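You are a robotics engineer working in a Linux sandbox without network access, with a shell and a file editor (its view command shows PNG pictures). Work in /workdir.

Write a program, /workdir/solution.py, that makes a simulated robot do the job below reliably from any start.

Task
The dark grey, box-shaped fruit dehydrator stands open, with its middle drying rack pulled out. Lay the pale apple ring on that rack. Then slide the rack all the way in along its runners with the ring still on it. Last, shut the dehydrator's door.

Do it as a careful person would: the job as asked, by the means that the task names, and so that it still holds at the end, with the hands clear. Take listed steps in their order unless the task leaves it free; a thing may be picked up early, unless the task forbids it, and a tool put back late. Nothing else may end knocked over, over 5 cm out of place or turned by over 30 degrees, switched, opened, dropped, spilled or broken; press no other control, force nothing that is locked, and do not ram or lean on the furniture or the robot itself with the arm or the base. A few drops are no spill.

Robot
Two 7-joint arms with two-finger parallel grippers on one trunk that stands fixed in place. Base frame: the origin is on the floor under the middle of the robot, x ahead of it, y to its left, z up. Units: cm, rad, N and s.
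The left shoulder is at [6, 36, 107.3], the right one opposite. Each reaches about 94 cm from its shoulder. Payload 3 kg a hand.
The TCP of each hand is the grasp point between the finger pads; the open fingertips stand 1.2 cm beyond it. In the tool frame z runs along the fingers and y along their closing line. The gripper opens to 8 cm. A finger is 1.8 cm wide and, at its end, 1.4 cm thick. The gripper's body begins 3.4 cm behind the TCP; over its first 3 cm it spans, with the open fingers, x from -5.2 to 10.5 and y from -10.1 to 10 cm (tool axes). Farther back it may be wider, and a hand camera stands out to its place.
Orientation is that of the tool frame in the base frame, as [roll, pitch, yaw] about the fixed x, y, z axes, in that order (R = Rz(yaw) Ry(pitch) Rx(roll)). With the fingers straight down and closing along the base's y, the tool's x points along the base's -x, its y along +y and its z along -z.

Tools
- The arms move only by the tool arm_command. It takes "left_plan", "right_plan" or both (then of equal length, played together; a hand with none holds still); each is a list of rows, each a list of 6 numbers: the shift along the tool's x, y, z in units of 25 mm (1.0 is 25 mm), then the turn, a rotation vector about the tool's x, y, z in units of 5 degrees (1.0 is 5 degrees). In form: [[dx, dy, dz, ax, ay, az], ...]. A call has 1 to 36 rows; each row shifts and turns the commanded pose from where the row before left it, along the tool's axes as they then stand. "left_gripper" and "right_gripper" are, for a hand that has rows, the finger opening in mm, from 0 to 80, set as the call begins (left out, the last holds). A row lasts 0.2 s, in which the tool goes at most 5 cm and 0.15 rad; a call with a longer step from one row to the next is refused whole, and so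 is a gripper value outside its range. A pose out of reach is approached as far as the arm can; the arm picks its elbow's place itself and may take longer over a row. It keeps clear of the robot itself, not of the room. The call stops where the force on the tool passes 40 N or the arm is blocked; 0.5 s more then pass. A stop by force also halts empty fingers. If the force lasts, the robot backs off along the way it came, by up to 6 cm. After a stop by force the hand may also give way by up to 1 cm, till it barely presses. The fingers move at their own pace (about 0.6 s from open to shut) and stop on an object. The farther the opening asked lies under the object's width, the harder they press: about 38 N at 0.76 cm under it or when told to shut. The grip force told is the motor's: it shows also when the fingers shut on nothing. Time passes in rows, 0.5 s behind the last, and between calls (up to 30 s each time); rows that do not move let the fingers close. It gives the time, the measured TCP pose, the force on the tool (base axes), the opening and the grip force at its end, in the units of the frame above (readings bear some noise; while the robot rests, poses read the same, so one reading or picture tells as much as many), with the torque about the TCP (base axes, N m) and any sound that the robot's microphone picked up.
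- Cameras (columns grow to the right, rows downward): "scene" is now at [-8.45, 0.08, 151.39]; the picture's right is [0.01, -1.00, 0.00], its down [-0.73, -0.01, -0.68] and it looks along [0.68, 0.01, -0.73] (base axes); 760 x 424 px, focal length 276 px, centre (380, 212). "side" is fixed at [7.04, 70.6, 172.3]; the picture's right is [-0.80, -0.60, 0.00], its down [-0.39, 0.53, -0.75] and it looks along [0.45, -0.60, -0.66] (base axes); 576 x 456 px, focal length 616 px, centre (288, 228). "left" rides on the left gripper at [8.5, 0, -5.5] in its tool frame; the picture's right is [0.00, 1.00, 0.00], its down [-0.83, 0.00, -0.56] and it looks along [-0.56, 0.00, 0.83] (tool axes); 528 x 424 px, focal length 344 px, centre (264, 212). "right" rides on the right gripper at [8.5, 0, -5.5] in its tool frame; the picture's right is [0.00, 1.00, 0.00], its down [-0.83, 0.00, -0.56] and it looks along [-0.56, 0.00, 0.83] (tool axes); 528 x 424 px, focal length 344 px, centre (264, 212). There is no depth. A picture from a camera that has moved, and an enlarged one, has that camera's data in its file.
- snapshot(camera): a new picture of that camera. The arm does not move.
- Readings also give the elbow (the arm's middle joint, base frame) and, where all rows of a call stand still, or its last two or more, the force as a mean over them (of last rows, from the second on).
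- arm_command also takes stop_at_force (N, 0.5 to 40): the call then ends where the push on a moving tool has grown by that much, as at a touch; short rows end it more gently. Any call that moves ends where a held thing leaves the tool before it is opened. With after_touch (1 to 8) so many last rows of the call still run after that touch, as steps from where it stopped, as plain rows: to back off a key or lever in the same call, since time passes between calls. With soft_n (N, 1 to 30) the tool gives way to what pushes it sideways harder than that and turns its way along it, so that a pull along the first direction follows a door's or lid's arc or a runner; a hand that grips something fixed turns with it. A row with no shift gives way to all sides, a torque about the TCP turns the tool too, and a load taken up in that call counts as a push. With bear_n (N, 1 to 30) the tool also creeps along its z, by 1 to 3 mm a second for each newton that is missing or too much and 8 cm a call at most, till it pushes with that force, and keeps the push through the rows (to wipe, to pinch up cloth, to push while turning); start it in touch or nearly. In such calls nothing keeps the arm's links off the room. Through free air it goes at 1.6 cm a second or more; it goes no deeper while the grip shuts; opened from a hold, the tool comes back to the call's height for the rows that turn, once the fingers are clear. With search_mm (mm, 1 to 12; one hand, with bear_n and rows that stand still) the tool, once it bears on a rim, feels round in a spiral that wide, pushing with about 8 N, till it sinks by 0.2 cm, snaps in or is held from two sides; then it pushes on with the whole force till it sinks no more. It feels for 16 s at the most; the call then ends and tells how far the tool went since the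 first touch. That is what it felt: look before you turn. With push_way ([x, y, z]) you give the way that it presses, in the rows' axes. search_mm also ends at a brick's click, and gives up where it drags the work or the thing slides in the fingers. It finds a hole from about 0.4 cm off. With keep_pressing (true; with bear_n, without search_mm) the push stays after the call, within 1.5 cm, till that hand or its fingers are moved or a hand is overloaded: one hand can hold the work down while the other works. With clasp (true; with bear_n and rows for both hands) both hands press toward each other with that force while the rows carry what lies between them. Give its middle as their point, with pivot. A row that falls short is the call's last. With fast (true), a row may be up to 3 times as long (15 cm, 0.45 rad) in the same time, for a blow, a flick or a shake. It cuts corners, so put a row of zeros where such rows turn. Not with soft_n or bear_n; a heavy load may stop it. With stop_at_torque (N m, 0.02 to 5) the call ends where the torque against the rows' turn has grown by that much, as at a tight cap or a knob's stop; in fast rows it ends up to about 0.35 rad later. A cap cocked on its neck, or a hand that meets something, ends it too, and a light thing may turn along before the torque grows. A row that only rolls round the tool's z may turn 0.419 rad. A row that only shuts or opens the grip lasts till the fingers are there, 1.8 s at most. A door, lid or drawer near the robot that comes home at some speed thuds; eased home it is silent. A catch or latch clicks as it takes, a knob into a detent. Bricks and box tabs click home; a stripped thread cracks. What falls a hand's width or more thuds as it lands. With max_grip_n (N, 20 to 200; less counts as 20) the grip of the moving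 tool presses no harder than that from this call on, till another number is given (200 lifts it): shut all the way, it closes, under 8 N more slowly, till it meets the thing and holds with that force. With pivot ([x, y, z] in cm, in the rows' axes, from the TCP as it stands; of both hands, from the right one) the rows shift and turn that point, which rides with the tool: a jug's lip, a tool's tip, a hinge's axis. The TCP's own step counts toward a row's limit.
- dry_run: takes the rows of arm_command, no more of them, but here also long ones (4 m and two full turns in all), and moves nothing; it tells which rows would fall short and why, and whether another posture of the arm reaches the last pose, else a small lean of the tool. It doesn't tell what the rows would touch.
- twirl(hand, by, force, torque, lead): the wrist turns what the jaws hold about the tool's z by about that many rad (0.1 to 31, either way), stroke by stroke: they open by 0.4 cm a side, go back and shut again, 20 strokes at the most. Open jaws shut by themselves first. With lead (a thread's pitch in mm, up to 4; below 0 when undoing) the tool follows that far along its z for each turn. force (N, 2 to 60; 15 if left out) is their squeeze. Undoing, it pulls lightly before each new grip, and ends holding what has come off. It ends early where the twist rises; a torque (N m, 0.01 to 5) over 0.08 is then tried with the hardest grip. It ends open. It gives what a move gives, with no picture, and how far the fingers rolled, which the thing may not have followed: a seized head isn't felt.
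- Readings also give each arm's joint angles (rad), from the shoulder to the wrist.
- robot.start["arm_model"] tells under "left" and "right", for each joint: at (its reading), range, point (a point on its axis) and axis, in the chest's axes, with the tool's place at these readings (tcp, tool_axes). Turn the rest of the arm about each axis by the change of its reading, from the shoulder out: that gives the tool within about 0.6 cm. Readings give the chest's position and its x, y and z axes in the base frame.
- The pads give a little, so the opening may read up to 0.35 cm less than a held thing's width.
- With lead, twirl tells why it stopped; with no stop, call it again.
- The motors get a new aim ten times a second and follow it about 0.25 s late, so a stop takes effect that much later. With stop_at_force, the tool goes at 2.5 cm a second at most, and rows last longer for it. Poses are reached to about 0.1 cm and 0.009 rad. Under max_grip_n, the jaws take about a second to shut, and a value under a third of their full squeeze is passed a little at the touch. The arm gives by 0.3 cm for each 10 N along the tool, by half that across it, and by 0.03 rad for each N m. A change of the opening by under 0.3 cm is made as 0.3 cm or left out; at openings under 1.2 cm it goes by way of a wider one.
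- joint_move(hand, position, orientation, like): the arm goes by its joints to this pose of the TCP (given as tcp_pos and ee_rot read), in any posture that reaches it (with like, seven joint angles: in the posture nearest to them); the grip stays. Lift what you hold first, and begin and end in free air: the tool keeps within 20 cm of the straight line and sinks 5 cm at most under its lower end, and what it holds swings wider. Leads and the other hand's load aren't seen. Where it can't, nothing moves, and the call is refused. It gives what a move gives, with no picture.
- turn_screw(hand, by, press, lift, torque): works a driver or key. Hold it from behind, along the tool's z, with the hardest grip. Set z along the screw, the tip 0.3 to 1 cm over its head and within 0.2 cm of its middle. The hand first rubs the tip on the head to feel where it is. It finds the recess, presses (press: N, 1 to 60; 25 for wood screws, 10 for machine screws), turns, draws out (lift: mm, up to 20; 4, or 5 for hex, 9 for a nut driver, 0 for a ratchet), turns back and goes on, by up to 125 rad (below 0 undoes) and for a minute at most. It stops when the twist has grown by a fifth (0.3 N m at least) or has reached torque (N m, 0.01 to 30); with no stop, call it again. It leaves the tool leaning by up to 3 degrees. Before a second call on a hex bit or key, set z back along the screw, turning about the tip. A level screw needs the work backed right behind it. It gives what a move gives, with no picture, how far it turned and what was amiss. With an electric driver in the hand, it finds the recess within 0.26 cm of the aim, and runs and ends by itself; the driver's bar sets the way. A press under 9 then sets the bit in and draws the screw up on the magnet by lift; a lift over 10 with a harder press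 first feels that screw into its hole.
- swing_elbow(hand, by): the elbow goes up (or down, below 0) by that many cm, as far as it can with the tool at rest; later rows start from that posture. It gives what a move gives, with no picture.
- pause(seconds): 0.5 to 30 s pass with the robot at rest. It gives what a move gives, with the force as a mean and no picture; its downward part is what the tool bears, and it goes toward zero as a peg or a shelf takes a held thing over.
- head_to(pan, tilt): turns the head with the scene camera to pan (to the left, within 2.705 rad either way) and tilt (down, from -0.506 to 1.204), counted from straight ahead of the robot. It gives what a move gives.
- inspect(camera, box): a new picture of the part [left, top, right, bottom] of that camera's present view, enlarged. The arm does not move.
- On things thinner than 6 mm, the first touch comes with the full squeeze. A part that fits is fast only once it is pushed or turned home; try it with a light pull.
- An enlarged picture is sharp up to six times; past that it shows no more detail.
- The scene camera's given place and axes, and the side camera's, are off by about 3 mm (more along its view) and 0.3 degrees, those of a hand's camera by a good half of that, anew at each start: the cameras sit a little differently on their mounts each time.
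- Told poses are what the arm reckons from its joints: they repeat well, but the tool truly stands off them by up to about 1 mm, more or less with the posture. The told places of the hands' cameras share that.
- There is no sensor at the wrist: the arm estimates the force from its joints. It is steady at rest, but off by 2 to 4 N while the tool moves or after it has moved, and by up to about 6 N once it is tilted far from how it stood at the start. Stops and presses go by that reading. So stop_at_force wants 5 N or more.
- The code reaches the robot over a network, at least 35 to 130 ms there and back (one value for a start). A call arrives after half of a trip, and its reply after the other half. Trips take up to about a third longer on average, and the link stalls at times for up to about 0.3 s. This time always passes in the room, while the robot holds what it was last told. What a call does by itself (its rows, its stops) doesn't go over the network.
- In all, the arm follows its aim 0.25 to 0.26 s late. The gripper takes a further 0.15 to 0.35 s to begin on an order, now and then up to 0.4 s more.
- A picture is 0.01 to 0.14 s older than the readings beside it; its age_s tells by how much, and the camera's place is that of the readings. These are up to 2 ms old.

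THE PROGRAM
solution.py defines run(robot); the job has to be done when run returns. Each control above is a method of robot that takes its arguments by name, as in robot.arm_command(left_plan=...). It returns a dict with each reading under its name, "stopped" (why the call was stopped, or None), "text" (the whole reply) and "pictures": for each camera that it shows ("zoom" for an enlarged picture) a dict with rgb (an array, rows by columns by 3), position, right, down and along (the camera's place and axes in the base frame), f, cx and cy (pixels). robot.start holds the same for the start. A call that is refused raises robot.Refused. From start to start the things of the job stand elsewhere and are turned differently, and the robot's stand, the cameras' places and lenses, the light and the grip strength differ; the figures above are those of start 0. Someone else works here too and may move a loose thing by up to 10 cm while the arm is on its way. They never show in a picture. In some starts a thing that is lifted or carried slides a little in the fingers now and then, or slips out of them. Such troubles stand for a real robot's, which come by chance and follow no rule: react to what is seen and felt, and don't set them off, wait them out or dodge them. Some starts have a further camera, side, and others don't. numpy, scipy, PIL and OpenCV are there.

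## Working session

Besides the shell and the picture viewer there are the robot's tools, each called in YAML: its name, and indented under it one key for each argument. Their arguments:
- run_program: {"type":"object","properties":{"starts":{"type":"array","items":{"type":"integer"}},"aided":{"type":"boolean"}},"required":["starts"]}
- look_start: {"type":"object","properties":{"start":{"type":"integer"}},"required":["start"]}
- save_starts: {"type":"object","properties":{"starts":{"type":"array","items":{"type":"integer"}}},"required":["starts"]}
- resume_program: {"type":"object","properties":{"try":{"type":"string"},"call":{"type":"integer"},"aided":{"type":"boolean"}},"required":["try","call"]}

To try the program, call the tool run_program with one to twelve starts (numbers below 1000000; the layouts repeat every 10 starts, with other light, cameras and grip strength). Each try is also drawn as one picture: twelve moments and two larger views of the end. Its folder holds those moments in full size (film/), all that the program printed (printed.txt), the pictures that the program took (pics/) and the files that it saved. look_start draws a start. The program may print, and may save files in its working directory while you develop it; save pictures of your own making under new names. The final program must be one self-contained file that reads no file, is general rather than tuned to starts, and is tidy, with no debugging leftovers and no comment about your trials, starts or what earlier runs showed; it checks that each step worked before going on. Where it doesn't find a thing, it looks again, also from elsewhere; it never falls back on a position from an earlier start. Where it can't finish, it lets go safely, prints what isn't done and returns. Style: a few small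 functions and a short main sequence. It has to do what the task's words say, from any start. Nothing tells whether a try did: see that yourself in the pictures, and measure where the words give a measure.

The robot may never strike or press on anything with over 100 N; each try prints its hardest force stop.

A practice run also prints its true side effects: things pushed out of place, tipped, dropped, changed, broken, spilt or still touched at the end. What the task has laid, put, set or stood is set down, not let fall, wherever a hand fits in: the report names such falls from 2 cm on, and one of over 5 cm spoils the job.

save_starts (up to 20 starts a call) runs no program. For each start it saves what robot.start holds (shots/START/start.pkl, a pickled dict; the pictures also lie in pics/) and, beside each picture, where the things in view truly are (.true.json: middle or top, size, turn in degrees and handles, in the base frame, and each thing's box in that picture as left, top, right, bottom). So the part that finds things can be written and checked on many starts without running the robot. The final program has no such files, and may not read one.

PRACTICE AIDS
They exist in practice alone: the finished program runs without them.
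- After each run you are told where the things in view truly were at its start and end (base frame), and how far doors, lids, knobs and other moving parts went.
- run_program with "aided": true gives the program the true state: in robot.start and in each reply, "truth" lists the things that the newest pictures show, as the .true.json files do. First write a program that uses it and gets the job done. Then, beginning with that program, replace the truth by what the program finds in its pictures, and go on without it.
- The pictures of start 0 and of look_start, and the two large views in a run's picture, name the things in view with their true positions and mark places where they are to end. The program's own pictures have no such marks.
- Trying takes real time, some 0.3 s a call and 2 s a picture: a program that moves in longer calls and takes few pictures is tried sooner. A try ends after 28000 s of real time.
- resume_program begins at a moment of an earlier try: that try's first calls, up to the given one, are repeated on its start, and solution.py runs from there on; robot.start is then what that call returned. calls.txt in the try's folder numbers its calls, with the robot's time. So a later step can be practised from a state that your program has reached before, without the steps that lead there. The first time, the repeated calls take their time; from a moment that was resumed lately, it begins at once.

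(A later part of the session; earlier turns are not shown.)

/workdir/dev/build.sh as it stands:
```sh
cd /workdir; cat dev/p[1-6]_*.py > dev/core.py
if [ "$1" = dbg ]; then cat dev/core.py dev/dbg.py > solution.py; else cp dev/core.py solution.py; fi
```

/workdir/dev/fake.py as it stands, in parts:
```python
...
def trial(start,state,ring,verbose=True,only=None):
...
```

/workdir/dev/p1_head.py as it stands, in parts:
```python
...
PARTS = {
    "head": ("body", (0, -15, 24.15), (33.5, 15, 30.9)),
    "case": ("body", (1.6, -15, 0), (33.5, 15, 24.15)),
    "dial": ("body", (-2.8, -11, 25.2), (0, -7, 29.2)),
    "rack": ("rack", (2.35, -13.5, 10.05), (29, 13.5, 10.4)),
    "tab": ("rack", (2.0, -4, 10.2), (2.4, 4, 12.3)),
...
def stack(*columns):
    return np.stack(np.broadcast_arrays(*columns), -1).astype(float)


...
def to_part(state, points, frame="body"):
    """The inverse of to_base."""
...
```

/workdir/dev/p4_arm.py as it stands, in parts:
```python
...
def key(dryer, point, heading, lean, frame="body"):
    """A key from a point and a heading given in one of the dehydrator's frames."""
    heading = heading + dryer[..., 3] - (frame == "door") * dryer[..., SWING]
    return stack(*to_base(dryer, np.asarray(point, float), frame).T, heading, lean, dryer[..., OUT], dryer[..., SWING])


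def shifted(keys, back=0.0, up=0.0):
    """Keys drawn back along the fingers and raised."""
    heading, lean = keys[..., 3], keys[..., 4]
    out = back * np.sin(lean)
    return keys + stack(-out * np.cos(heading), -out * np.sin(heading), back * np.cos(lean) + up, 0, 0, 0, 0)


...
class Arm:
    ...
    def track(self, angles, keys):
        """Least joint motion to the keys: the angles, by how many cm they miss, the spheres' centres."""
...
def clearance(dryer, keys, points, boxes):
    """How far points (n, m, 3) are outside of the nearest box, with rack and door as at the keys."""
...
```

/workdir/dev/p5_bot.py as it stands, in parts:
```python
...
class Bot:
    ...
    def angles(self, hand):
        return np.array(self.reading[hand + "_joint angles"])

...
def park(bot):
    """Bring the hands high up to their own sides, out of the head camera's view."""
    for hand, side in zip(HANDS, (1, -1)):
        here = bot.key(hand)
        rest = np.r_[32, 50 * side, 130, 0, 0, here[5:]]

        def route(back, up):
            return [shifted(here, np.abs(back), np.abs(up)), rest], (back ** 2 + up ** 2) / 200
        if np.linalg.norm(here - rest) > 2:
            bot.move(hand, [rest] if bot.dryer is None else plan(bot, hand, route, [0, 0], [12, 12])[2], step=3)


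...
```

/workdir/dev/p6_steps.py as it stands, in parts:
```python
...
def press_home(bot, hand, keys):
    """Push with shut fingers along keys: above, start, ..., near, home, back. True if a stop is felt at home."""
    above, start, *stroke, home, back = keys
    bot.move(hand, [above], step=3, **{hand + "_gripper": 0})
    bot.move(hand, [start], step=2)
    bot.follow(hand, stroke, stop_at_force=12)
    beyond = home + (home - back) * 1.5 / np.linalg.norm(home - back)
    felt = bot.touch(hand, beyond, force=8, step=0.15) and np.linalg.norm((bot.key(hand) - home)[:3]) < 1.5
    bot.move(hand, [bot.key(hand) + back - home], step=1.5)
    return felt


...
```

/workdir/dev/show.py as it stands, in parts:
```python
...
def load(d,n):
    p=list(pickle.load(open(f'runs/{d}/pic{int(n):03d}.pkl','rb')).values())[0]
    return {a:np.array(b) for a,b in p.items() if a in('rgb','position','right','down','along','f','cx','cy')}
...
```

```bash
cd /workdir && cat dev/fake.py && (OMP_NUM_THREADS=1 python3 dev/fake.py 0 > /tmp/f0.txt & OMP_NUM_THREADS=1 python3 dev/fake.py 1 > /tmp/f1.txt; wait); cut -c1-220 /tmp/f0.txt; cut -c1-220 /tmp/f1.txt
```

```text
"""Kinematic stand-in: perception replaced by truth, contacts by simple rules."""
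import pickle, sys, time, numpy as np
sys.path.insert(0,'dev'); import core as C
from scipy.spatial.transform import Rotation as Rot
np.set_printoptions(suppress=True,linewidth=220,precision=2)
class Fake:
    Refused=KeyError
    def __init__(s,start):
        s.start=start; s.arms={h:C.Arm(start,h) for h in C.HANDS}; s.r={k:v for k,v in start.items() if k!='pictures'}; s.miss=0
    def arm_command(s,**k):
        h='left' if 'left_plan' in k else 'right'; p=np.array(s.r[h+'_tcp_pos']); R=Rot.from_euler('xyz',s.r[h+'_ee_rot']).as_matrix(); q=np.array([s.r[h+'_joint angles']])
        for row in np.array(k[h+'_plan']):
            assert np.linalg.norm(row[:3])*2.5<=5 and np.radians(5*np.linalg.norm(row[3:]))<=.15
            p=p+R@row[:3]*2.5; R=R@Rot.from_rotvec(np.radians(5*row[3:])).as_matrix()
            key=np.r_[p,np.arctan2(-R[0,1],R[1,1]),np.arctan2(-R[2,0],-R[2,2])]
            q,e,_=s.arms[h].track(q,key[None]); s.miss=max(s.miss,e[0])
        s.r=dict(s.r); s.r[h+'_tcp_pos']=list(p); s.r[h+'_ee_rot']=list(Rot.from_matrix(R).as_euler('xyz')); s.r[h+'_joint angles']=list(q[0]); s.r['stopped']=None
        if h+'_gripper' in k: g=k[h+'_gripper']; s.r[h+'_finger_gap']=6.3 if g==25 else g/10
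        return s.r
    def joint_move(s,hand,position,orientation,like):
        s.r=dict(s.r); s.r[hand+'_joint angles']=like; return s.r
    def snapshot(s,camera): return {'pictures':{camera:None}}
    def head_to(s,**k): return s.r
PLAN=C.prepare
def trial(start,state,ring,verbose=True,only=None):
    f=Fake(start); W={'ring':C.to_base(state,np.array(ring,float))}; out=[]
    C.rough_states=lambda p:[state]; C.scan_joint=lambda p,d,j:d; C.fit_dryer=lambda p,d,s:(d,1)
    C.find_ring=lambda p,d:W['ring']; C.ring_on_rack=lambda p,d:True
    def touch(s,hand,goal,force,step=0):
        k=np.array(goal); here=s.key(hand)
        if k[2]<here[2]-1: k[2]+=1
        else: k[:3]-=1.5*(k[:3]-here[:3])/np.linalg.norm(k[:3]-here[:3])
        s.follow(hand,[k]); return True
    C.Bot.touch=touch; opts=[]; C.LOG=lambda *a:opts.append('%s%.0f(%.1f)'%(a[1][0],a[2],a[3][0]))
    def prepare(bot,route,guess,spread,**kw):
        dryer=bot.dryer; C.park(bot); out.extend('PARK'+o for o in opts if float(o[1:o.index('(')])>=1000)
        t=time.time(); opts.clear(); name=route.__qualname__.split('.')[0]
        try: hand,keys=PLAN(bot,route,guess,spread,**kw)
        except C.Trouble:
            out.append('\n  FAIL %s %s'%(name,opts)); opts.clear(); raise
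        arm=bot.arms[hand]; q=np.array([bot.reading[hand+'_joint angles']]); K=[bot.key(hand)]+keys; room=[];fing=[];j5=0
        for a,b in zip(K,K[1:]):
            m=[]
            for k in np.linspace(a,b,25)[1:]:
                q,e,S=arm.track(q,k[None]); m.append(C.clearance(dryer,k[None],S,[*C.PARTS.values(),C.WORKTOP])[0]-arm.radii); j5=max(j5,abs(q[0,4]))
            m=np.min(m,0); room.append(m[:-5].min()); fing.append(m[-5:].min())
        L=lambda k:np.r_[C.to_part(dryer,k[:3]),np.degrees([k[3]-dryer[3],k[4]])].round().astype(int)
        if name=='hand_pictures': out.append('%s%s:%.0f'%(name[0],hand[0],min(room+fing)))
        elif only is None or name in only: out.append('\n   %s %s room %.1f(k%d) j5 %.1f tips %s %s t%.0f '%(name[:5],hand[0]+','.join(opts),min(room),np.argmin(room),j5,np.round(fing,1) if name=='ring_route' else '',' '.join(str(L(keys[i])) for i in {'ring_route':(2,5,-1),'push_rack':(1,3),'swing_door':(2,8),'press_door':(4,)}[name]),time.time()-t))
        opts.clear(); return hand,keys
    C.prepare=prepare; t=time.time()
    C.run(f)
    print(np.r_[state[:2],np.degrees(state[3])],ring,'miss %.1f'%f.miss,'%.0fs'%(time.time()-t),' '.join(out),flush=True)
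if __name__=='__main__':
    for i in map(int,sys.argv[1:]):
        t=pickle.load(open(f'runs/003_start{i%10}/pics.pkl','rb'))['truth']; s=np.array([*t['O'][:2],86,t['yaw'],18,np.radians(110)])
        trial(pickle.load(open(f'shots/{i}/start.pkl','rb')),s,(C.to_part(s,t['ring'])-[0,0,.3]).round(1),only=['ring_route'])
[58.5 -5.  -0. ] [ 3.5 47.3  1.4] miss 1.8 44s hr:11 
   ring_ ll60(0.1),r2584(0.2) room 2.2(k8) j5 0.2 tips [23.9  9.3  1.3  1.5  6.5  3.5  3.5  2.9 -0.1] [ 4 47  3 36  3] [ -3  10  35 -15  11] [-10   1  12 -15   3] t9  hr:11 hr:11 hr:11 hr:11
[ 73.5 -25.   -0. ] [ 3.5 50.8  1.4] miss 0.3 51s hr:20 
   ring_ ll70(0.2),r2428(0.1) room 2.3(k8) j5 0.4 tips [23.6  9.1  1.2  1.4  6.3  3.   3.1  2.8 -0.2] [ 4 51  3 35  8] [ -4  10  35 -22  29] [-10   4  12 -22   8] t9  PARKl1031(0.0) hr:20 hr:20 hr:20 hr:28
```

```bash
cd /workdir && sed -i 's/q,e,_=s.arms\[h\].track(q,key\[None\]); s.miss=max(s.miss,e\[0\])/q,e,_=s.arms[h].track(q,key[None]); s.miss=max(s.miss,e[0])\n            if e[0]>0.25 and VERB: print("miss",h,key,q[0],e[0])/; s/^class Fake:/VERB=True\nclass Fake:/' dev/fake.py && (OMP_NUM_THREADS=1 python3 dev/fake.py 0 > /tmp/f0.txt & OMP_NUM_THREADS=1 python3 dev/fake.py 1 > /tmp/f1.txt; wait); cut -c1-220 /tmp/f0.txt; cut -c1-220 /tmp/f1.txt; python3 -c "
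import pickle;s=pickle.load(open('shots/0/start.pkl','rb'));print(s['arm_model']['left']['range'])"
```

```text
miss left [ 40.11 -12.3  118.01   0.15   0.83] [-0.55  0.24  1.82  1.95 -1.13  1.3   1.8 ] 1.756913002491962
[58.5 -5.  -0. ] [ 3.5 47.3  1.4] miss 1.8 43s hr:11 
   ring_ ll60(0.1),r2584(0.2) room 2.2(k8) j5 0.2 tips [23.9  9.3  1.3  1.5  6.5  3.5  3.5  2.9 -0.1] [ 4 47  3 36  3] [ -3  10  35 -15  11] [-10   1  12 -15   3] t9  hr:11 hr:11 hr:11 hr:11
miss left [ 61.1  -18.25 109.82  -0.36   0.14] [ 0.71  0.69  0.14  1.02 -0.15  1.31  0.48] 0.3228425215277437
[ 73.5 -25.   -0. ] [ 3.5 50.8  1.4] miss 0.3 50s hr:20 
   ring_ ll70(0.2),r2428(0.1) room 2.3(k8) j5 0.4 tips [23.6  9.1  1.2  1.4  6.3  3.   3.1  2.8 -0.2] [ 4 51  3 35  8] [ -4  10  35 -22  29] [-10   4  12 -22   8] t9  PARKl1031(0.0) hr:20 hr:20 hr:20 hr:28
[[-2.86234, 2.86234], [-1.72788, 1.72788], [-2.86234, 2.86234], [0.10472, 3.03687], [-2.86234, 2.86234], [-0.57596, 3.12414], [-3.64774, 2.07694]]
```

```bash
cd /workdir && cat > /tmp/pk.py <<'EOF'
import sys,pickle,numpy as np
sys.path.insert(0,'dev'); import fake; from fake import C
orig=C.plan
def plan(bot,hand,route,guess,spread,*a,**k):
    r=orig(bot,hand,route,guess,spread,*a,**k)
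    if 'park' in route.__qualname__ and r[0]>20:
        arm=bot.arms[hand]; q=bot.angles(hand)[None]; K=[bot.key(hand),*r[2]]
        print('cost',r[0],np.array(K))
        for a_,b in zip(K,K[1:]):
            for kk in np.linspace(a_,b,12)[1:]:
                q,e,S=arm.track(q,kk[None]); m=C.clearance(bot.dryer,kk[None],S,[*C.PARTS.values(),C.WORKTOP])[0]-arm.radii
                print(kk[:5],q[0],e,m[:-5].min().round(1),m[:-5].argmin(),m[-5:].min().round(1))
    return r
C.plan=plan
i=1
t=pickle.load(open(f'runs/003_start{i%10}/pics.pkl','rb'))['truth']; s=np.array([*t['O'][:2],86,t['yaw'],18,np.radians(110)])
fake.trial(pickle.load(open(f'shots/{i}/start.pkl','rb')),s,(C.to_part(s,t['ring'])-[0,0,.3]).round(1),only=['ring_route'])
EOF
OMP_NUM_THREADS=1 python3 /tmp/pk.py | cut -c1-200
```

```text
cost 1031.4283161996325 [[ 62.43 -20.96 107.43  -0.38   0.14  18.     1.92]
 [ 62.21 -20.87 109.04  -0.38   0.14  18.     1.92]
 [ 32.    50.   130.     0.     0.    18.     1.92]]
[ 62.41 -20.95 107.58  -0.38   0.14] [ 0.75  0.92  0.12  0.69 -0.16  1.41  0.46] [0.] 2.8 47 7.1
[ 62.39 -20.94 107.73  -0.38   0.14] [ 0.76  0.92  0.12  0.69 -0.16  1.41  0.46] [0.] 2.9 47 7.1
[ 62.37 -20.93 107.87  -0.38   0.14] [ 0.76  0.92  0.12  0.68 -0.16  1.42  0.46] [0.] 3.0 47 7.1
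[ 62.35 -20.92 108.02  -0.38   0.14] [ 0.76  0.92  0.12  0.68 -0.16  1.42  0.46] [0.] 3.0 47 7.1
[ 62.33 -20.92 108.17  -0.38   0.14] [ 0.76  0.92  0.12  0.67 -0.16  1.43  0.46] [0.] 3.1 47 7.1
[ 62.31 -20.91 108.31  -0.38   0.14] [ 0.76  0.92  0.12  0.66 -0.16  1.43  0.46] [0.] 3.2 26 7.1
[ 62.29 -20.9  108.46  -0.38   0.14] [ 0.76  0.92  0.12  0.66 -0.16  1.44  0.46] [0.] 3.2 26 7.1
[ 62.27 -20.89 108.6   -0.38   0.14] [ 0.76  0.93  0.12  0.65 -0.16  1.44  0.46] [0.] 3.2 26 7.1
[ 62.25 -20.89 108.75  -0.38   0.14] [ 0.76  0.93  0.12  0.64 -0.16  1.45  0.46] [0.] 3.2 26 7.1
[ 62.23 -20.88 108.9   -0.38   0.14] [ 0.76  0.93  0.12  0.63 -0.16  1.45  0.46] [0.] 3.2 26 7.1
[ 62.21 -20.87 109.04  -0.38   0.14] [ 0.76  0.93  0.12  0.63 -0.16  1.46  0.45] [0.23] 3.3 26 7.1
[ 59.47 -14.43 110.95  -0.34   0.13] [ 0.62  0.41  0.19  1.43 -0.14  1.18  0.48] [3.07] 5.3 44 1.8
[ 56.72  -7.98 112.85  -0.31   0.12] [ 0.57  0.3   0.18  1.56 -0.11  1.19  0.47] [0.] 5.6 50 2.3
[ 53.97  -1.54 114.76  -0.28   0.1 ] [ 0.52  0.09  0.16  1.78 -0.06  1.17  0.43] [0.01] 7.2 50 4.1
[ 51.23   4.9  116.66  -0.24   0.09] [ 0.47 -0.1   0.13  1.95 -0.02  1.2   0.37] [0.01] 10.3 32 6.4
[ 48.48  11.34 118.57  -0.21   0.08] [ 0.44 -0.27  0.09  2.09 -0.    1.25  0.32] [0.01] 12.8 29 10.6
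[ 45.73  17.79 120.47  -0.17   0.07] [ 0.4  -0.43  0.03  2.18 -0.    1.32  0.26] [0.01] 16.8 8 16.3
[ 42.99  24.23 122.38  -0.14   0.05] [ 0.36 -0.57 -0.03  2.24 -0.03  1.42  0.19] [0.01] 21.6 8 22.8
[ 40.24  30.67 124.28  -0.1    0.04] [ 0.31 -0.69 -0.11  2.27 -0.07  1.52  0.13] [0.01] 27.1 0 29.6
[ 37.49  37.11 126.19  -0.07   0.03] [ 0.26 -0.77 -0.18  2.26 -0.13  1.62  0.05] [0.] 27.7 0 36.5
[ 34.75  43.56 128.09  -0.03   0.01] [ 0.21 -0.82 -0.27  2.21 -0.2   1.72 -0.04] [0.01] 28.2 0 43.6
[ 32.  50. 130.   0.   0.] [ 0.17 -0.84 -0.35  2.14 -0.27  1.8  -0.13] [0.01] 28.6 0 50.7
miss left [ 61.1  -18.25 109.82  -0.36   0.14] [ 0.71  0.69  0.14  1.02 -0.15  1.31  0.48] 0.3228425215277437
[ 73.5 -25.   -0. ] [ 3.5 50.8  1.4] miss 0.3 51s hr:20 
   ring_ ll70(0.2),r2428(0.1) room 2.3(k8) j5 0.4 tips [23.6  9.1  1.2  1.4  6.3  3.   3.1  2.8 -0.2] [ 4 51  3 35  8] [ -4  10  35 -22  29] [-10   4  12 -22   8] t8  PARKl1031(0.0) hr:20 hr:20 hr:20 
```

```bash
cd /workdir && python3 - <<'EOF'
p='dev/p5_bot.py'; s=open(p).read()
s=s.replace('''        def route(back, up):
            return [shifted(here, np.abs(back), np.abs(up)), rest], (back ** 2 + up ** 2) / 200
''','''        def route(x, y, z):
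            return [here + stack(x, y, np.abs(z), 0, 0, 0, 0), rest], (x * x + y * y + z * z) / 200
''').replace('plan(bot, hand, route, [0, 0], [12, 12])[2]','plan(bot, hand, route, [0] * 3, [10] * 3)[2]')
open(p,'w').write(s)
p='dev/p6_steps.py'; s=open(p).read()
s=s.replace('force=8, step=0.15)','force=8, step=0.08)')
open(p,'w').write(s)
EOF
sh dev/build.sh dbg && (OMP_NUM_THREADS=1 python3 dev/fake.py 0 6 > /tmp/f0.txt & OMP_NUM_THREADS=1 python3 /tmp/pk.py > /tmp/f1.txt; wait); cut -c1-220 /tmp/f0.txt; cut -c1-220 /tmp/f1.txt
```

```text
[58.5 -5.  -0. ] [ 3.5 47.3  1.4] miss 0.2 44s hr:11 
   ring_ ll60(0.1),r2474(-0.9) room 2.2(k8) j5 0.2 tips [23.9  9.3  1.3  1.5  6.5  3.5  3.5  2.9 -0.1] [ 4 47  3 36  3] [ -3  10  35 -15  11] [-10   1  12 -15   3] t9  hr:11 hr:11 hr:11 hr:11
[69.61 20.19 45.  ] [ 3.5 35.   1.4] miss 0.0 45s hr:27 
   ring_ ll62(-0.1),r1649(0.1) room 2.3(k8) j5 0.2 tips [14.6  9.3  1.3  1.5  6.5  4.   3.9  2.9 -0.1] [ 4 35  3 37  3] [ -2  10  36 -10  11] [-10   1  12 -10   3] t8  hr:27 hr:27 hr:26 hr:27
cost 1020.563264245488 [[ 61.93 -30.95 114.    -0.68   0.67   0.     0.45]
 [ 73.84  -4.05 133.07  -0.68   0.67   0.     0.45]
 [ 32.    50.   130.     0.     0.     0.     0.45]]
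[ 63.02 -28.51 115.73  -0.68   0.67] [ 1.34  0.91 -0.9   0.98  0.72  0.84 -0.08] [0.] 5.4 26 4.7
[ 64.1  -26.06 117.47  -0.68   0.67] [ 1.34  0.85 -0.91  1.04  0.72  0.84 -0.12] [0.] 6.7 26 5.5
[ 65.18 -23.62 119.2   -0.68   0.67] [ 1.33  0.81 -0.92  1.08  0.72  0.85 -0.17] [0.] 6.4 47 4.8
[ 66.26 -21.17 120.93  -0.68   0.67] [ 1.32  0.76 -0.93  1.11  0.71  0.87 -0.21] [0.] 6.5 47 4.8
[ 67.34 -18.72 122.67  -0.68   0.67] [ 1.3   0.72 -0.94  1.12  0.71  0.89 -0.24] [0.] 7.6 47 5.5
[ 68.43 -16.28 124.4   -0.68   0.67] [ 1.28  0.69 -0.94  1.12  0.71  0.91 -0.28] [0.] 9.5 44 6.6
[ 69.51 -13.83 126.13  -0.68   0.67] [ 1.25  0.66 -0.95  1.12  0.71  0.95 -0.31] [0.] 11.3 44 8.1
[ 70.59 -11.39 127.87  -0.68   0.67] [ 1.21  0.64 -0.95  1.1   0.72  0.98 -0.34] [0.] 12.7 50 9.3
[ 71.67  -8.94 129.6   -0.68   0.67] [ 1.16  0.63 -0.95  1.06  0.72  1.03 -0.36] [0.] 14.1 50 10.8
[ 72.75  -6.5  131.33  -0.68   0.67] [ 1.1   0.62 -0.94  1.01  0.74  1.08 -0.39] [0.] 16.0 50 12.8
[ 73.84  -4.05 133.07  -0.68   0.67] [ 1.03  0.63 -0.93  0.95  0.75  1.14 -0.41] [0.01] 18.1 50 15.2
[ 70.03   0.86 132.79  -0.62   0.61] [ 1.29  0.42 -1.08  1.28  0.59  1.07 -0.39] [0.09] 21.7 32 17.3
[ 66.23   5.78 132.51  -0.56   0.55] [ 1.58  0.21 -1.26  1.51  0.34  1.04 -0.27] [0.1] 23.5 0 20.7
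[ 62.43  10.69 132.23  -0.49   0.49] [ 1.58 -0.35 -1.07  1.65 -0.42  1.06  0.19] [11.62] 33.7 8 32.7
[ 58.62  15.6  131.95  -0.43   0.43] [ 1.54 -0.43 -0.93  1.8  -0.43  1.19  0.22] [0.08] 30.0 8 30.0
[ 54.82  20.52 131.67  -0.37   0.37] [ 1.41 -0.57 -0.8   1.89 -0.51  1.31  0.3 ] [0.02] 33.9 8 35.2
[ 51.02  25.43 131.39  -0.31   0.3 ] [ 1.31 -0.7  -0.71  1.97 -0.54  1.43  0.35] [0.01] 38.2 8 40.7
[ 47.21  30.35 131.11  -0.25   0.24] [ 1.21 -0.81 -0.64  2.03 -0.55  1.56  0.37] [0.] 40.2 4 46.3
[ 43.41  35.26 130.84  -0.19   0.18] [ 1.12 -0.91 -0.6   2.07 -0.55  1.68  0.38] [0.] 40.7 5 47.8
[ 39.61  40.17 130.56  -0.12   0.12] [ 1.04 -1.   -0.57  2.1  -0.55  1.8   0.38] [0.] 41.3 5 49.1
[ 35.8   45.09 130.28  -0.06   0.06] [ 0.95 -1.07 -0.56  2.1  -0.56  1.93  0.36] [0.] 42.2 5 50.5
[ 32.  50. 130.   0.   0.] [ 0.88 -1.13 -0.56  2.09 -0.57  2.05  0.33] [0.] 43.3 4 52.2
miss left [ 62.92  10.05 132.27  -0.5    0.49] [ 1.8  -0.24 -1.23  1.65 -0.27  1.07  0.09] 0.6001118266467471
[ 73.5 -25.   -0. ] [ 3.5 50.8  1.4] miss 0.6 48s hr:20 
   ring_ ll70(0.2),r2929(-1.3) room 2.3(k8) j5 0.4 tips [23.6  9.1  1.2  1.4  6.3  3.   3.1  2.8 -0.2] [ 4 51  3 35  8] [ -4  10  35 -22  29] [-10   4  12 -22   8] t9  hr:20 hr:28 PARKl1021(0.0) hr:26 hr:28
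```

run_program:
  starts: [20,21,22,23,24,25,26,27,28,29]

```text
start 20: the program ran to its end; ended at 228 s after 58 calls; force stops 0; side effects: none; picture: runs/010_start20/film.png
truly, at the start (base frame, cm): apple ring middle [62.0, 42.3, 87.7], turned 180.0 degrees; middle drying tray top [55.0, -5.0, 96.4], turned -180.0 degrees; middle drying tray middle [56.3, -5.0, 96.2], slid to 18.0 (shut 0.0, open 20.0); dehydrator door middle [43.9, 14.5, 98.0], turned to 110.0 degrees (shut 0.0, open 110.0); dehydrator dial middle [57.4, -14.0, 113.2], turned to 0.0 degrees (shut 0.0, open 150.0); apple ring board middle [62.0, 45.3, 86.7], turned 180.0 degrees; top drying tray middle [74.3, -5.0, 103.2], slid to 0.0 (shut 0.0, open 20.0); fruit dehydrator middle [75.2, -5.0, 101.5], turned -90.0 degrees; tongs middle [86.5, 41.4, 87.5], turned -90.0 degrees
truly, at the end (base frame, cm): apple ring middle [66.2, -3.9, 96.7], turned 131.0 degrees; middle drying tray top [73.0, -5.0, 96.4], turned -180.0 degrees; middle drying tray middle [74.3, -5.0, 96.2], slid to 0.0 (shut 0.0, open 20.0); dehydrator door middle [59.3, -5.2, 98.0], turned to 0.0 degrees (shut 0.0, open 110.0)
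truly, parts that move: middle drying tray slides from 0 (shut) to 200 (open) mm: 180 at the start, -0 to 180 on the way, 0 at the end; dehydrator door turns from 0 (shut) to 110 (open) degrees: 110 at the start, 0 to 110 on the way, 0 at the end; dehydrator dial turns from 0 (shut) to 150 (open) degrees: 0 at the start, 0 to 0 on the way, 0 at the end; top drying tray slides from 0 (shut) to 200 (open) mm: 0 at the start, 0 to 0 on the way, 0 at the end; steriliser thermostat turns from 0 (shut) to 160 (open) degrees: 0 at the start, 0 to 0 on the way, 0 at the end; bottom drying tray slides from 0 (shut) to 200 (open) mm: 0 at the start, 0 to 0 on the way, 0 at the end

start 21: the program ran to its end; ended at 108 s after 34 calls; force stops 0; side effects: none; picture: runs/010_start21/film.png
truly, at the start (base frame, cm): apple ring middle [77.0, 25.8, 87.7], turned 180.0 degrees; middle drying tray top [70.0, -25.0, 96.4], turned -180.0 degrees; middle drying tray middle [71.3, -25.0, 96.2], slid to 18.0 (shut 0.0, open 20.0); dehydrator door middle [58.9, -5.5, 98.0], turned to 110.0 degrees (shut 0.0, open 110.0); dehydrator dial middle [72.4, -34.0, 113.2], turned to 0.0 degrees (shut 0.0, open 150.0)
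truly, at the end (base frame, cm): apple ring middle [63.5, -21.5, 96.7], turned 109.0 degrees; middle drying tray top [70.0, -25.0, 96.4], turned -180.0 degrees; middle drying tray middle [71.3, -25.0, 96.2], slid to 17.98 (shut 0.0, open 20.0); dehydrator door middle [58.9, -5.5, 98.0], turned to 110.0 degrees (shut 0.0, open 110.0)
truly, parts that move: middle drying tray slides from 0 (shut) to 200 (open) mm: 180 at the start, 179.8 to 180 on the way, 179.8 at the end; dehydrator door turns from 0 (shut) to 110 (open) degrees: 110 at the start, 110 to 110 on the way, 110 at the end; dehydrator dial turns from 0 (shut) to 150 (open) degrees: 0 at the start, 0 to 0 on the way, 0 at the end; steriliser thermostat turns from 0 (shut) to 160 (open) degrees: 0 at the start, 0 to 0 on the way, 0 at the end; top drying tray slides from 0 (shut) to 200 (open) mm: 0 at the start, 0 to 0 on the way, 0 at the end; bottom drying tray slides from 0 (shut) to 200 (open) mm: 0 at the start, 0 to 0 on the way, 0 at the end
Not done: slide_rack_in, shut_door: no arm has a clear way there

start 22: the program ran to its end; ended at 234 s after 58 calls; force stops 0; side effects: none; picture: runs/010_start22/film.png
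truly, at the start (base frame, cm): apple ring middle [62.0, 52.0, 87.7], turned 180.0 degrees; middle drying tray top [55.0, 0.0, 96.4], turned 180.0 degrees; middle drying tray middle [56.3, 0.0, 96.2], slid to 18.0 (shut 0.0, open 20.0); dehydrator door middle [44.0, 19.5, 98.0], turned to 110.0 degrees (shut 0.0, open 110.0); dehydrator dial middle [57.4, -9.0, 113.2], turned to 0.0 degrees (shut 0.0, open 150.0); fruit dehydrator middle [75.2, 0.0, 101.5], turned -90.0 degrees; top drying tray middle [74.3, 0.0, 103.2], slid to 0.0 (shut 0.0, open 20.0)
truly, at the end (base frame, cm): apple ring middle [66.4, 0.3, 96.7], turned 130.0 degrees; middle drying tray top [73.0, 0.0, 96.4], turned 180.0 degrees; middle drying tray middle [74.3, 0.0, 96.2], slid to 0.0 (shut 0.0, open 20.0); dehydrator door middle [59.3, -0.2, 98.0], turned to 0.0 degrees (shut 0.0, open 110.0)
truly, parts that move: middle drying tray slides from 0 (shut) to 200 (open) mm: 180 at the start, -0 to 180 on the way, 0 at the end; dehydrator door turns from 0 (shut) to 110 (open) degrees: 110 at the start, 0 to 110 on the way, 0 at the end; dehydrator dial turns from 0 (shut) to 150 (open) degrees: 0 at the start, 0 to 0 on the way, 0 at the end; top drying tray slides from 0 (shut) to 200 (open) mm: 0 at the start, 0 to 0 on the way, 0 at the end; steriliser thermostat turns from 0 (shut) to 160 (open) degrees: 0 at the start, 0 to 0 on the way, 0 at the end; bottom drying tray slides from 0 (shut) to 200 (open) mm: 0 at the start, 0 to 0 on the way, 0 at the end

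start 23: the program ran to its end; ended at 229 s after 58 calls; force stops 0; side effects: none; picture: runs/010_start23/film.png
truly, at the start (base frame, cm): apple ring middle [62.0, 35.9, 87.7], turned 180.0 degrees; middle drying tray top [55.0, 0.0, 96.4], turned -180.0 degrees; middle drying tray middle [56.3, 0.0, 96.2], slid to 18.0 (shut 0.0, open 20.0); dehydrator door middle [43.9, 19.5, 98.0], turned to 110.0 degrees (shut 0.0, open 110.0); dehydrator dial middle [57.4, -9.0, 113.2], turned to 0.0 degrees (shut 0.0, open 150.0); apple ring board middle [62.0, 38.9, 86.7], turned 180.0 degrees; top drying tray middle [74.3, 0.0, 103.2], slid to 0.0 (shut 0.0, open 20.0); fruit dehydrator middle [75.2, 0.0, 101.5], turned -90.0 degrees; tongs middle [86.5, 46.4, 87.5], turned -90.0 degrees; bottom drying tray middle [74.3, 0.0, 89.2], slid to 0.0 (shut 0.0, open 20.0)
truly, at the end (base frame, cm): apple ring middle [65.9, 0.9, 96.7], turned 136.0 degrees; middle drying tray top [73.0, 0.0, 96.4], turned -180.0 degrees; middle drying tray middle [74.3, 0.0, 96.2], slid to 0.0 (shut 0.0, open 20.0); dehydrator door middle [59.3, -0.2, 98.0], turned to 0.0 degrees (shut 0.0, open 110.0)
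truly, parts that move: middle drying tray slides from 0 (shut) to 200 (open) mm: 180 at the start, -0 to 180 on the way, 0 at the end; dehydrator door turns from 0 (shut) to 110 (open) degrees: 110 at the start, 0 to 110 on the way, 0 at the end; dehydrator dial turns from 0 (shut) to 150 (open) degrees: 0 at the start, 0 to 0 on the way, 0 at the end; top drying tray slides from 0 (shut) to 200 (open) mm: 0 at the start, 0 to 0 on the way, 0 at the end; bottom drying tray slides from 0 (shut) to 200 (open) mm: 0 at the start, 0 to 0 on the way, 0 at the end

start 24: the program ran to its end; ended at 442 s after 117 calls; force stops 0; side effects: none; picture: runs/010_start24/film.png
truly, at the start (base frame, cm): apple ring middle [62.0, 42.9, 87.7], turned 180.0 degrees; middle drying tray top [55.0, -5.0, 96.4], turned -180.0 degrees; middle drying tray middle [56.3, -5.0, 96.2], slid to 18.0 (shut 0.0, open 20.0); dehydrator door middle [43.9, 14.5, 98.0], turned to 110.0 degrees (shut 0.0, open 110.0); dehydrator dial middle [57.4, -14.0, 113.2], turned to 0.0 degrees (shut 0.0, open 150.0); top drying tray middle [74.3, -5.0, 103.2], slid to 0.0 (shut 0.0, open 20.0); fruit dehydrator middle [75.2, -5.0, 101.5], turned -90.0 degrees; bottom drying tray middle [74.3, -5.0, 89.2], slid to 0.0 (shut 0.0, open 20.0)
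truly, at the end (base frame, cm): apple ring middle [66.5, -3.0, 96.7], turned 130.0 degrees; middle drying tray top [73.0, -5.0, 96.4], turned -180.0 degrees; middle drying tray middle [74.3, -5.0, 96.2], slid to 0.0 (shut 0.0, open 20.0); dehydrator door middle [59.3, -5.2, 98.0], turned to 0.0 degrees (shut 0.0, open 110.0)
truly, parts that move: middle drying tray slides from 0 (shut) to 200 (open) mm: 180 at the start, -0 to 180 on the way, 0 at the end; dehydrator door turns from 0 (shut) to 110 (open) degrees: 110 at the start, 0 to 110 on the way, 0 at the end; dehydrator dial turns from 0 (shut) to 150 (open) degrees: 0 at the start, 0 to 0 on the way, 0 at the end; top drying tray slides from 0 (shut) to 200 (open) mm: 0 at the start, 0 to 0 on the way, 0 at the end; bottom drying tray slides from 0 (shut) to 200 (open) mm: 0 at the start, 0 to 0 on the way, 0 at the end; steriliser thermostat turns from 0 (shut) to 160 (open) degrees: 0 at the start, 0 to 0 on the way, 0 at the end

start 25: the program ran to its end; ended at 199 s after 66 calls; force stops 0; side effects: none; picture: runs/010_start25/film.png
truly, at the start (base frame, cm): apple ring middle [62.0, 41.1, 87.7], turned 180.0 degrees; middle drying tray top [55.0, 10.0, 96.4], turned 180.0 degrees; middle drying tray middle [56.3, 10.0, 96.2], slid to 18.0 (shut 0.0, open 20.0); dehydrator door middle [44.0, 29.5, 98.0], turned to 110.0 degrees (shut 0.0, open 110.0); dehydrator dial middle [57.4, 1.0, 113.2], turned to 0.0 degrees (shut 0.0, open 150.0); fruit dehydrator middle [75.3, 10.0, 101.5], turned -90.0 degrees; top drying tray middle [74.3, 10.0, 103.2], slid to 0.0 (shut 0.0, open 20.0); apple ring board middle [62.0, 44.1, 86.7], turned 180.0 degrees; bottom drying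 tray middle [74.3, 10.0, 89.2], slid to 0.0 (shut 0.0, open 20.0)
truly, at the end (base frame, cm): apple ring middle [48.5, 12.3, 96.7], turned -125.0 degrees; middle drying tray top [55.1, 10.0, 96.4], turned 180.0 degrees; middle drying tray middle [56.3, 10.0, 96.2], slid to 17.95 (shut 0.0, open 20.0); dehydrator door middle [44.0, 29.5, 98.0], turned to 110.0 degrees (shut 0.0, open 110.0)
truly, parts that move: middle drying tray slides from 0 (shut) to 200 (open) mm: 180 at the start, 179.5 to 180 on the way, 179.5 at the end; dehydrator door turns from 0 (shut) to 110 (open) degrees: 110 at the start, 110 to 110 on the way, 110 at the end; dehydrator dial turns from 0 (shut) to 150 (open) degrees: 0 at the start, 0 to 0 on the way, 0 at the end; top drying tray slides from 0 (shut) to 200 (open) mm: 0 at the start, 0 to 0 on the way, 0 at the end; bottom drying tray slides from 0 (shut) to 200 (open) mm: 0 at the start, 0 to 0 on the way, 0 at the end
Not done: lay_ring, slide_rack_in, shut_door: the apple ring was not found

start 26: the program ran to its end; ended at 234 s after 58 calls; force stops 0; side effects: none; picture: runs/010_start26/film.png
truly, at the start (base frame, cm): apple ring middle [47.3, 47.4, 87.7], turned -135.0 degrees; middle drying tray top [67.2, 17.7, 96.4], turned -135.0 degrees; middle drying tray middle [68.1, 18.6, 96.2], slid to 18.0 (shut 0.0, open 20.0); dehydrator door middle [45.6, 23.6, 98.0], turned to 110.0 degrees (shut 0.0, open 110.0); dehydrator dial middle [75.2, 13.0, 113.2], turned to 0.0 degrees (shut 0.0, open 150.0); apple ring board middle [45.2, 49.6, 86.7], turned -135.0 degrees; fruit dehydrator middle [81.5, 32.0, 101.5], turned -45.0 degrees; top drying tray middle [80.8, 31.3, 103.2], slid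 to 0.0 (shut 0.0, open 20.0)
truly, at the end (base frame, cm): apple ring middle [73.9, 27.5, 96.7], turned 173.0 degrees; middle drying tray top [79.9, 30.4, 96.4], turned -135.0 degrees; middle drying tray middle [80.8, 31.3, 96.2], slid to 0.0 (shut 0.0, open 20.0); dehydrator door middle [70.3, 20.5, 98.0], turned to 0.0 degrees (shut 0.0, open 110.0)
truly, parts that move: middle drying tray slides from 0 (shut) to 200 (open) mm: 180 at the start, -0 to 180 on the way, 0 at the end; dehydrator door turns from 0 (shut) to 110 (open) degrees: 110 at the start, 0 to 110 on the way, 0 at the end; dehydrator dial turns from 0 (shut) to 150 (open) degrees: 0 at the start, 0 to 0 on the way, 0 at the end; top drying tray slides from 0 (shut) to 200 (open) mm: 0 at the start, 0 to 0 on the way, 0 at the end; bottom drying tray slides from 0 (shut) to 200 (open) mm: 0 at the start, 0 to 0 on the way, 0 at the end

start 27: the program ran to its end; ended at 228 s after 58 calls; force stops 0; side effects: none; picture: runs/010_start27/film.png
truly, at the start (base frame, cm): apple ring middle [62.0, 56.4, 87.7], turned 180.0 degrees; middle drying tray top [55.0, 0.0, 96.4], turned 180.0 degrees; middle drying tray middle [56.3, 0.0, 96.2], slid to 18.0 (shut 0.0, open 20.0); dehydrator door middle [44.0, 19.5, 98.0], turned to 110.0 degrees (shut 0.0, open 110.0); dehydrator dial middle [57.4, -9.0, 113.2], turned to 0.0 degrees (shut 0.0, open 150.0); top drying tray middle [74.3, 0.0, 103.2], slid to 0.0 (shut 0.0, open 20.0); fruit dehydrator middle [75.2, 0.0, 101.5], turned -90.0 degrees; bottom drying tray middle [74.3, 0.0, 89.2], slid to 0.0 (shut 0.0, open 20.0)
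truly, at the end (base frame, cm): apple ring middle [66.3, -0.6, 96.7], turned 143.0 degrees; middle drying tray top [73.0, 0.0, 96.4], turned 180.0 degrees; middle drying tray middle [74.3, 0.0, 96.2], slid to 0.0 (shut 0.0, open 20.0); dehydrator door middle [59.3, -0.2, 98.0], turned to 0.0 degrees (shut 0.0, open 110.0)
truly, parts that move: middle drying tray slides from 0 (shut) to 200 (open) mm: 180 at the start, -0 to 180.1 on the way, 0 at the end; dehydrator door turns from 0 (shut) to 110 (open) degrees: 110 at the start, 0 to 110 on the way, 0 at the end; dehydrator dial turns from 0 (shut) to 150 (open) degrees: 0 at the start, 0 to 0 on the way, 0 at the end; top drying tray slides from 0 (shut) to 200 (open) mm: 0 at the start, 0 to 0 on the way, 0 at the end; bottom drying tray slides from 0 (shut) to 200 (open) mm: 0 at the start, 0 to 0 on the way, 0 at the end; steriliser thermostat turns from 0 (shut) to 160 (open) degrees: 0 at the start, 0 to 0 on the way, 0 at the end

start 28: the program ran to its end; ended at 235 s after 58 calls; force stops 0; side effects: none; picture: runs/010_start28/film.png
truly, at the start (base frame, cm): apple ring middle [47.4, 50.3, 87.7], turned -135.0 degrees; middle drying tray top [67.2, 10.6, 96.4], turned -135.0 degrees; middle drying tray middle [68.1, 11.5, 96.2], slid to 18.0 (shut 0.0, open 20.0); dehydrator door middle [45.6, 16.6, 98.0], turned to 110.0 degrees (shut 0.0, open 110.0); dehydrator dial middle [75.2, 6.0, 113.2], turned to 0.0 degrees (shut 0.0, open 150.0); fruit dehydrator middle [81.5, 24.9, 101.5], turned -45.0 degrees; top drying tray middle [80.8, 24.3, 103.2], slid to 0.0 (shut 0.0, open 20.0); apple ring board middle [45.3, 52.4, 86.7], turned -135.0 degrees
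truly, at the end (base frame, cm): apple ring middle [80.6, 13.5, 96.7], turned 177.0 degrees; middle drying tray top [79.9, 23.4, 96.4], turned -135.0 degrees; middle drying tray middle [80.8, 24.3, 96.2], slid to 0.0 (shut 0.0, open 20.0); dehydrator door middle [70.3, 13.5, 98.0], turned to 0.0 degrees (shut 0.0, open 110.0); steriliser lid middle [19.8, 86.3, 115.0], turned -45.0 degrees
truly, parts that move: middle drying tray slides from 0 (shut) to 200 (open) mm: 180 at the start, -0 to 180 on the way, 0 at the end; dehydrator door turns from 0 (shut) to 110 (open) degrees: 110 at the start, 0 to 110 on the way, 0 at the end; dehydrator dial turns from 0 (shut) to 150 (open) degrees: 0 at the start, 0 to 0 on the way, 0 at the end; top drying tray slides from 0 (shut) to 200 (open) mm: 0 at the start, 0 to 0 on the way, 0 at the end; bottom drying tray slides from 0 (shut) to 200 (open) mm: 0 at the start, 0 to 0 on the way, 0 at the end; steriliser thermostat turns from 0 (shut) to 160 (open) degrees: 0 at the start, 0 to 0 on the way, 0 at the end

start 29: the program ran to its end; ended at 239 s after 60 calls; force stops 0; side effects: none; picture: runs/010_start29/film.png
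truly, at the start (base frame, cm): apple ring middle [84.0, 17.0, 87.7], turned 180.0 degrees; middle drying tray top [70.0, -25.0, 96.4], turned -180.0 degrees; middle drying tray middle [71.3, -25.0, 96.2], slid to 18.0 (shut 0.0, open 20.0); dehydrator door middle [58.9, -5.5, 98.0], turned to 110.0 degrees (shut 0.0, open 110.0); dehydrator dial middle [72.4, -34.0, 113.2], turned to 0.0 degrees (shut 0.0, open 150.0)
truly, at the end (base frame, cm): apple ring middle [81.3, -22.2, 96.7], turned 131.0 degrees; middle drying tray top [88.0, -25.0, 96.4], turned -180.0 degrees; middle drying tray middle [89.3, -25.0, 96.2], slid to 0.0 (shut 0.0, open 20.0); dehydrator door middle [74.3, -25.2, 98.0], turned to 0.0 degrees (shut 0.0, open 110.0)
truly, parts that move: middle drying tray slides from 0 (shut) to 200 (open) mm: 180 at the start, -0 to 180 on the way, 0 at the end; dehydrator door turns from 0 (shut) to 110 (open) degrees: 110 at the start, 0 to 110 on the way, 0 at the end; dehydrator dial turns from 0 (shut) to 150 (open) degrees: 0 at the start, 0 to 0 on the way, 0 at the end; top drying tray slides from 0 (shut) to 200 (open) mm: 0 at the start, 0 to 0 on the way, 0 at the end; bottom drying tray slides from 0 (shut) to 200 (open) mm: 0 at the start, 0 to 0 on the way, 0 at the end; steriliser thermostat turns from 0 (shut) to 160 (open) degrees: 0 at the start, 0 to 0 on the way, 0 at the end
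```

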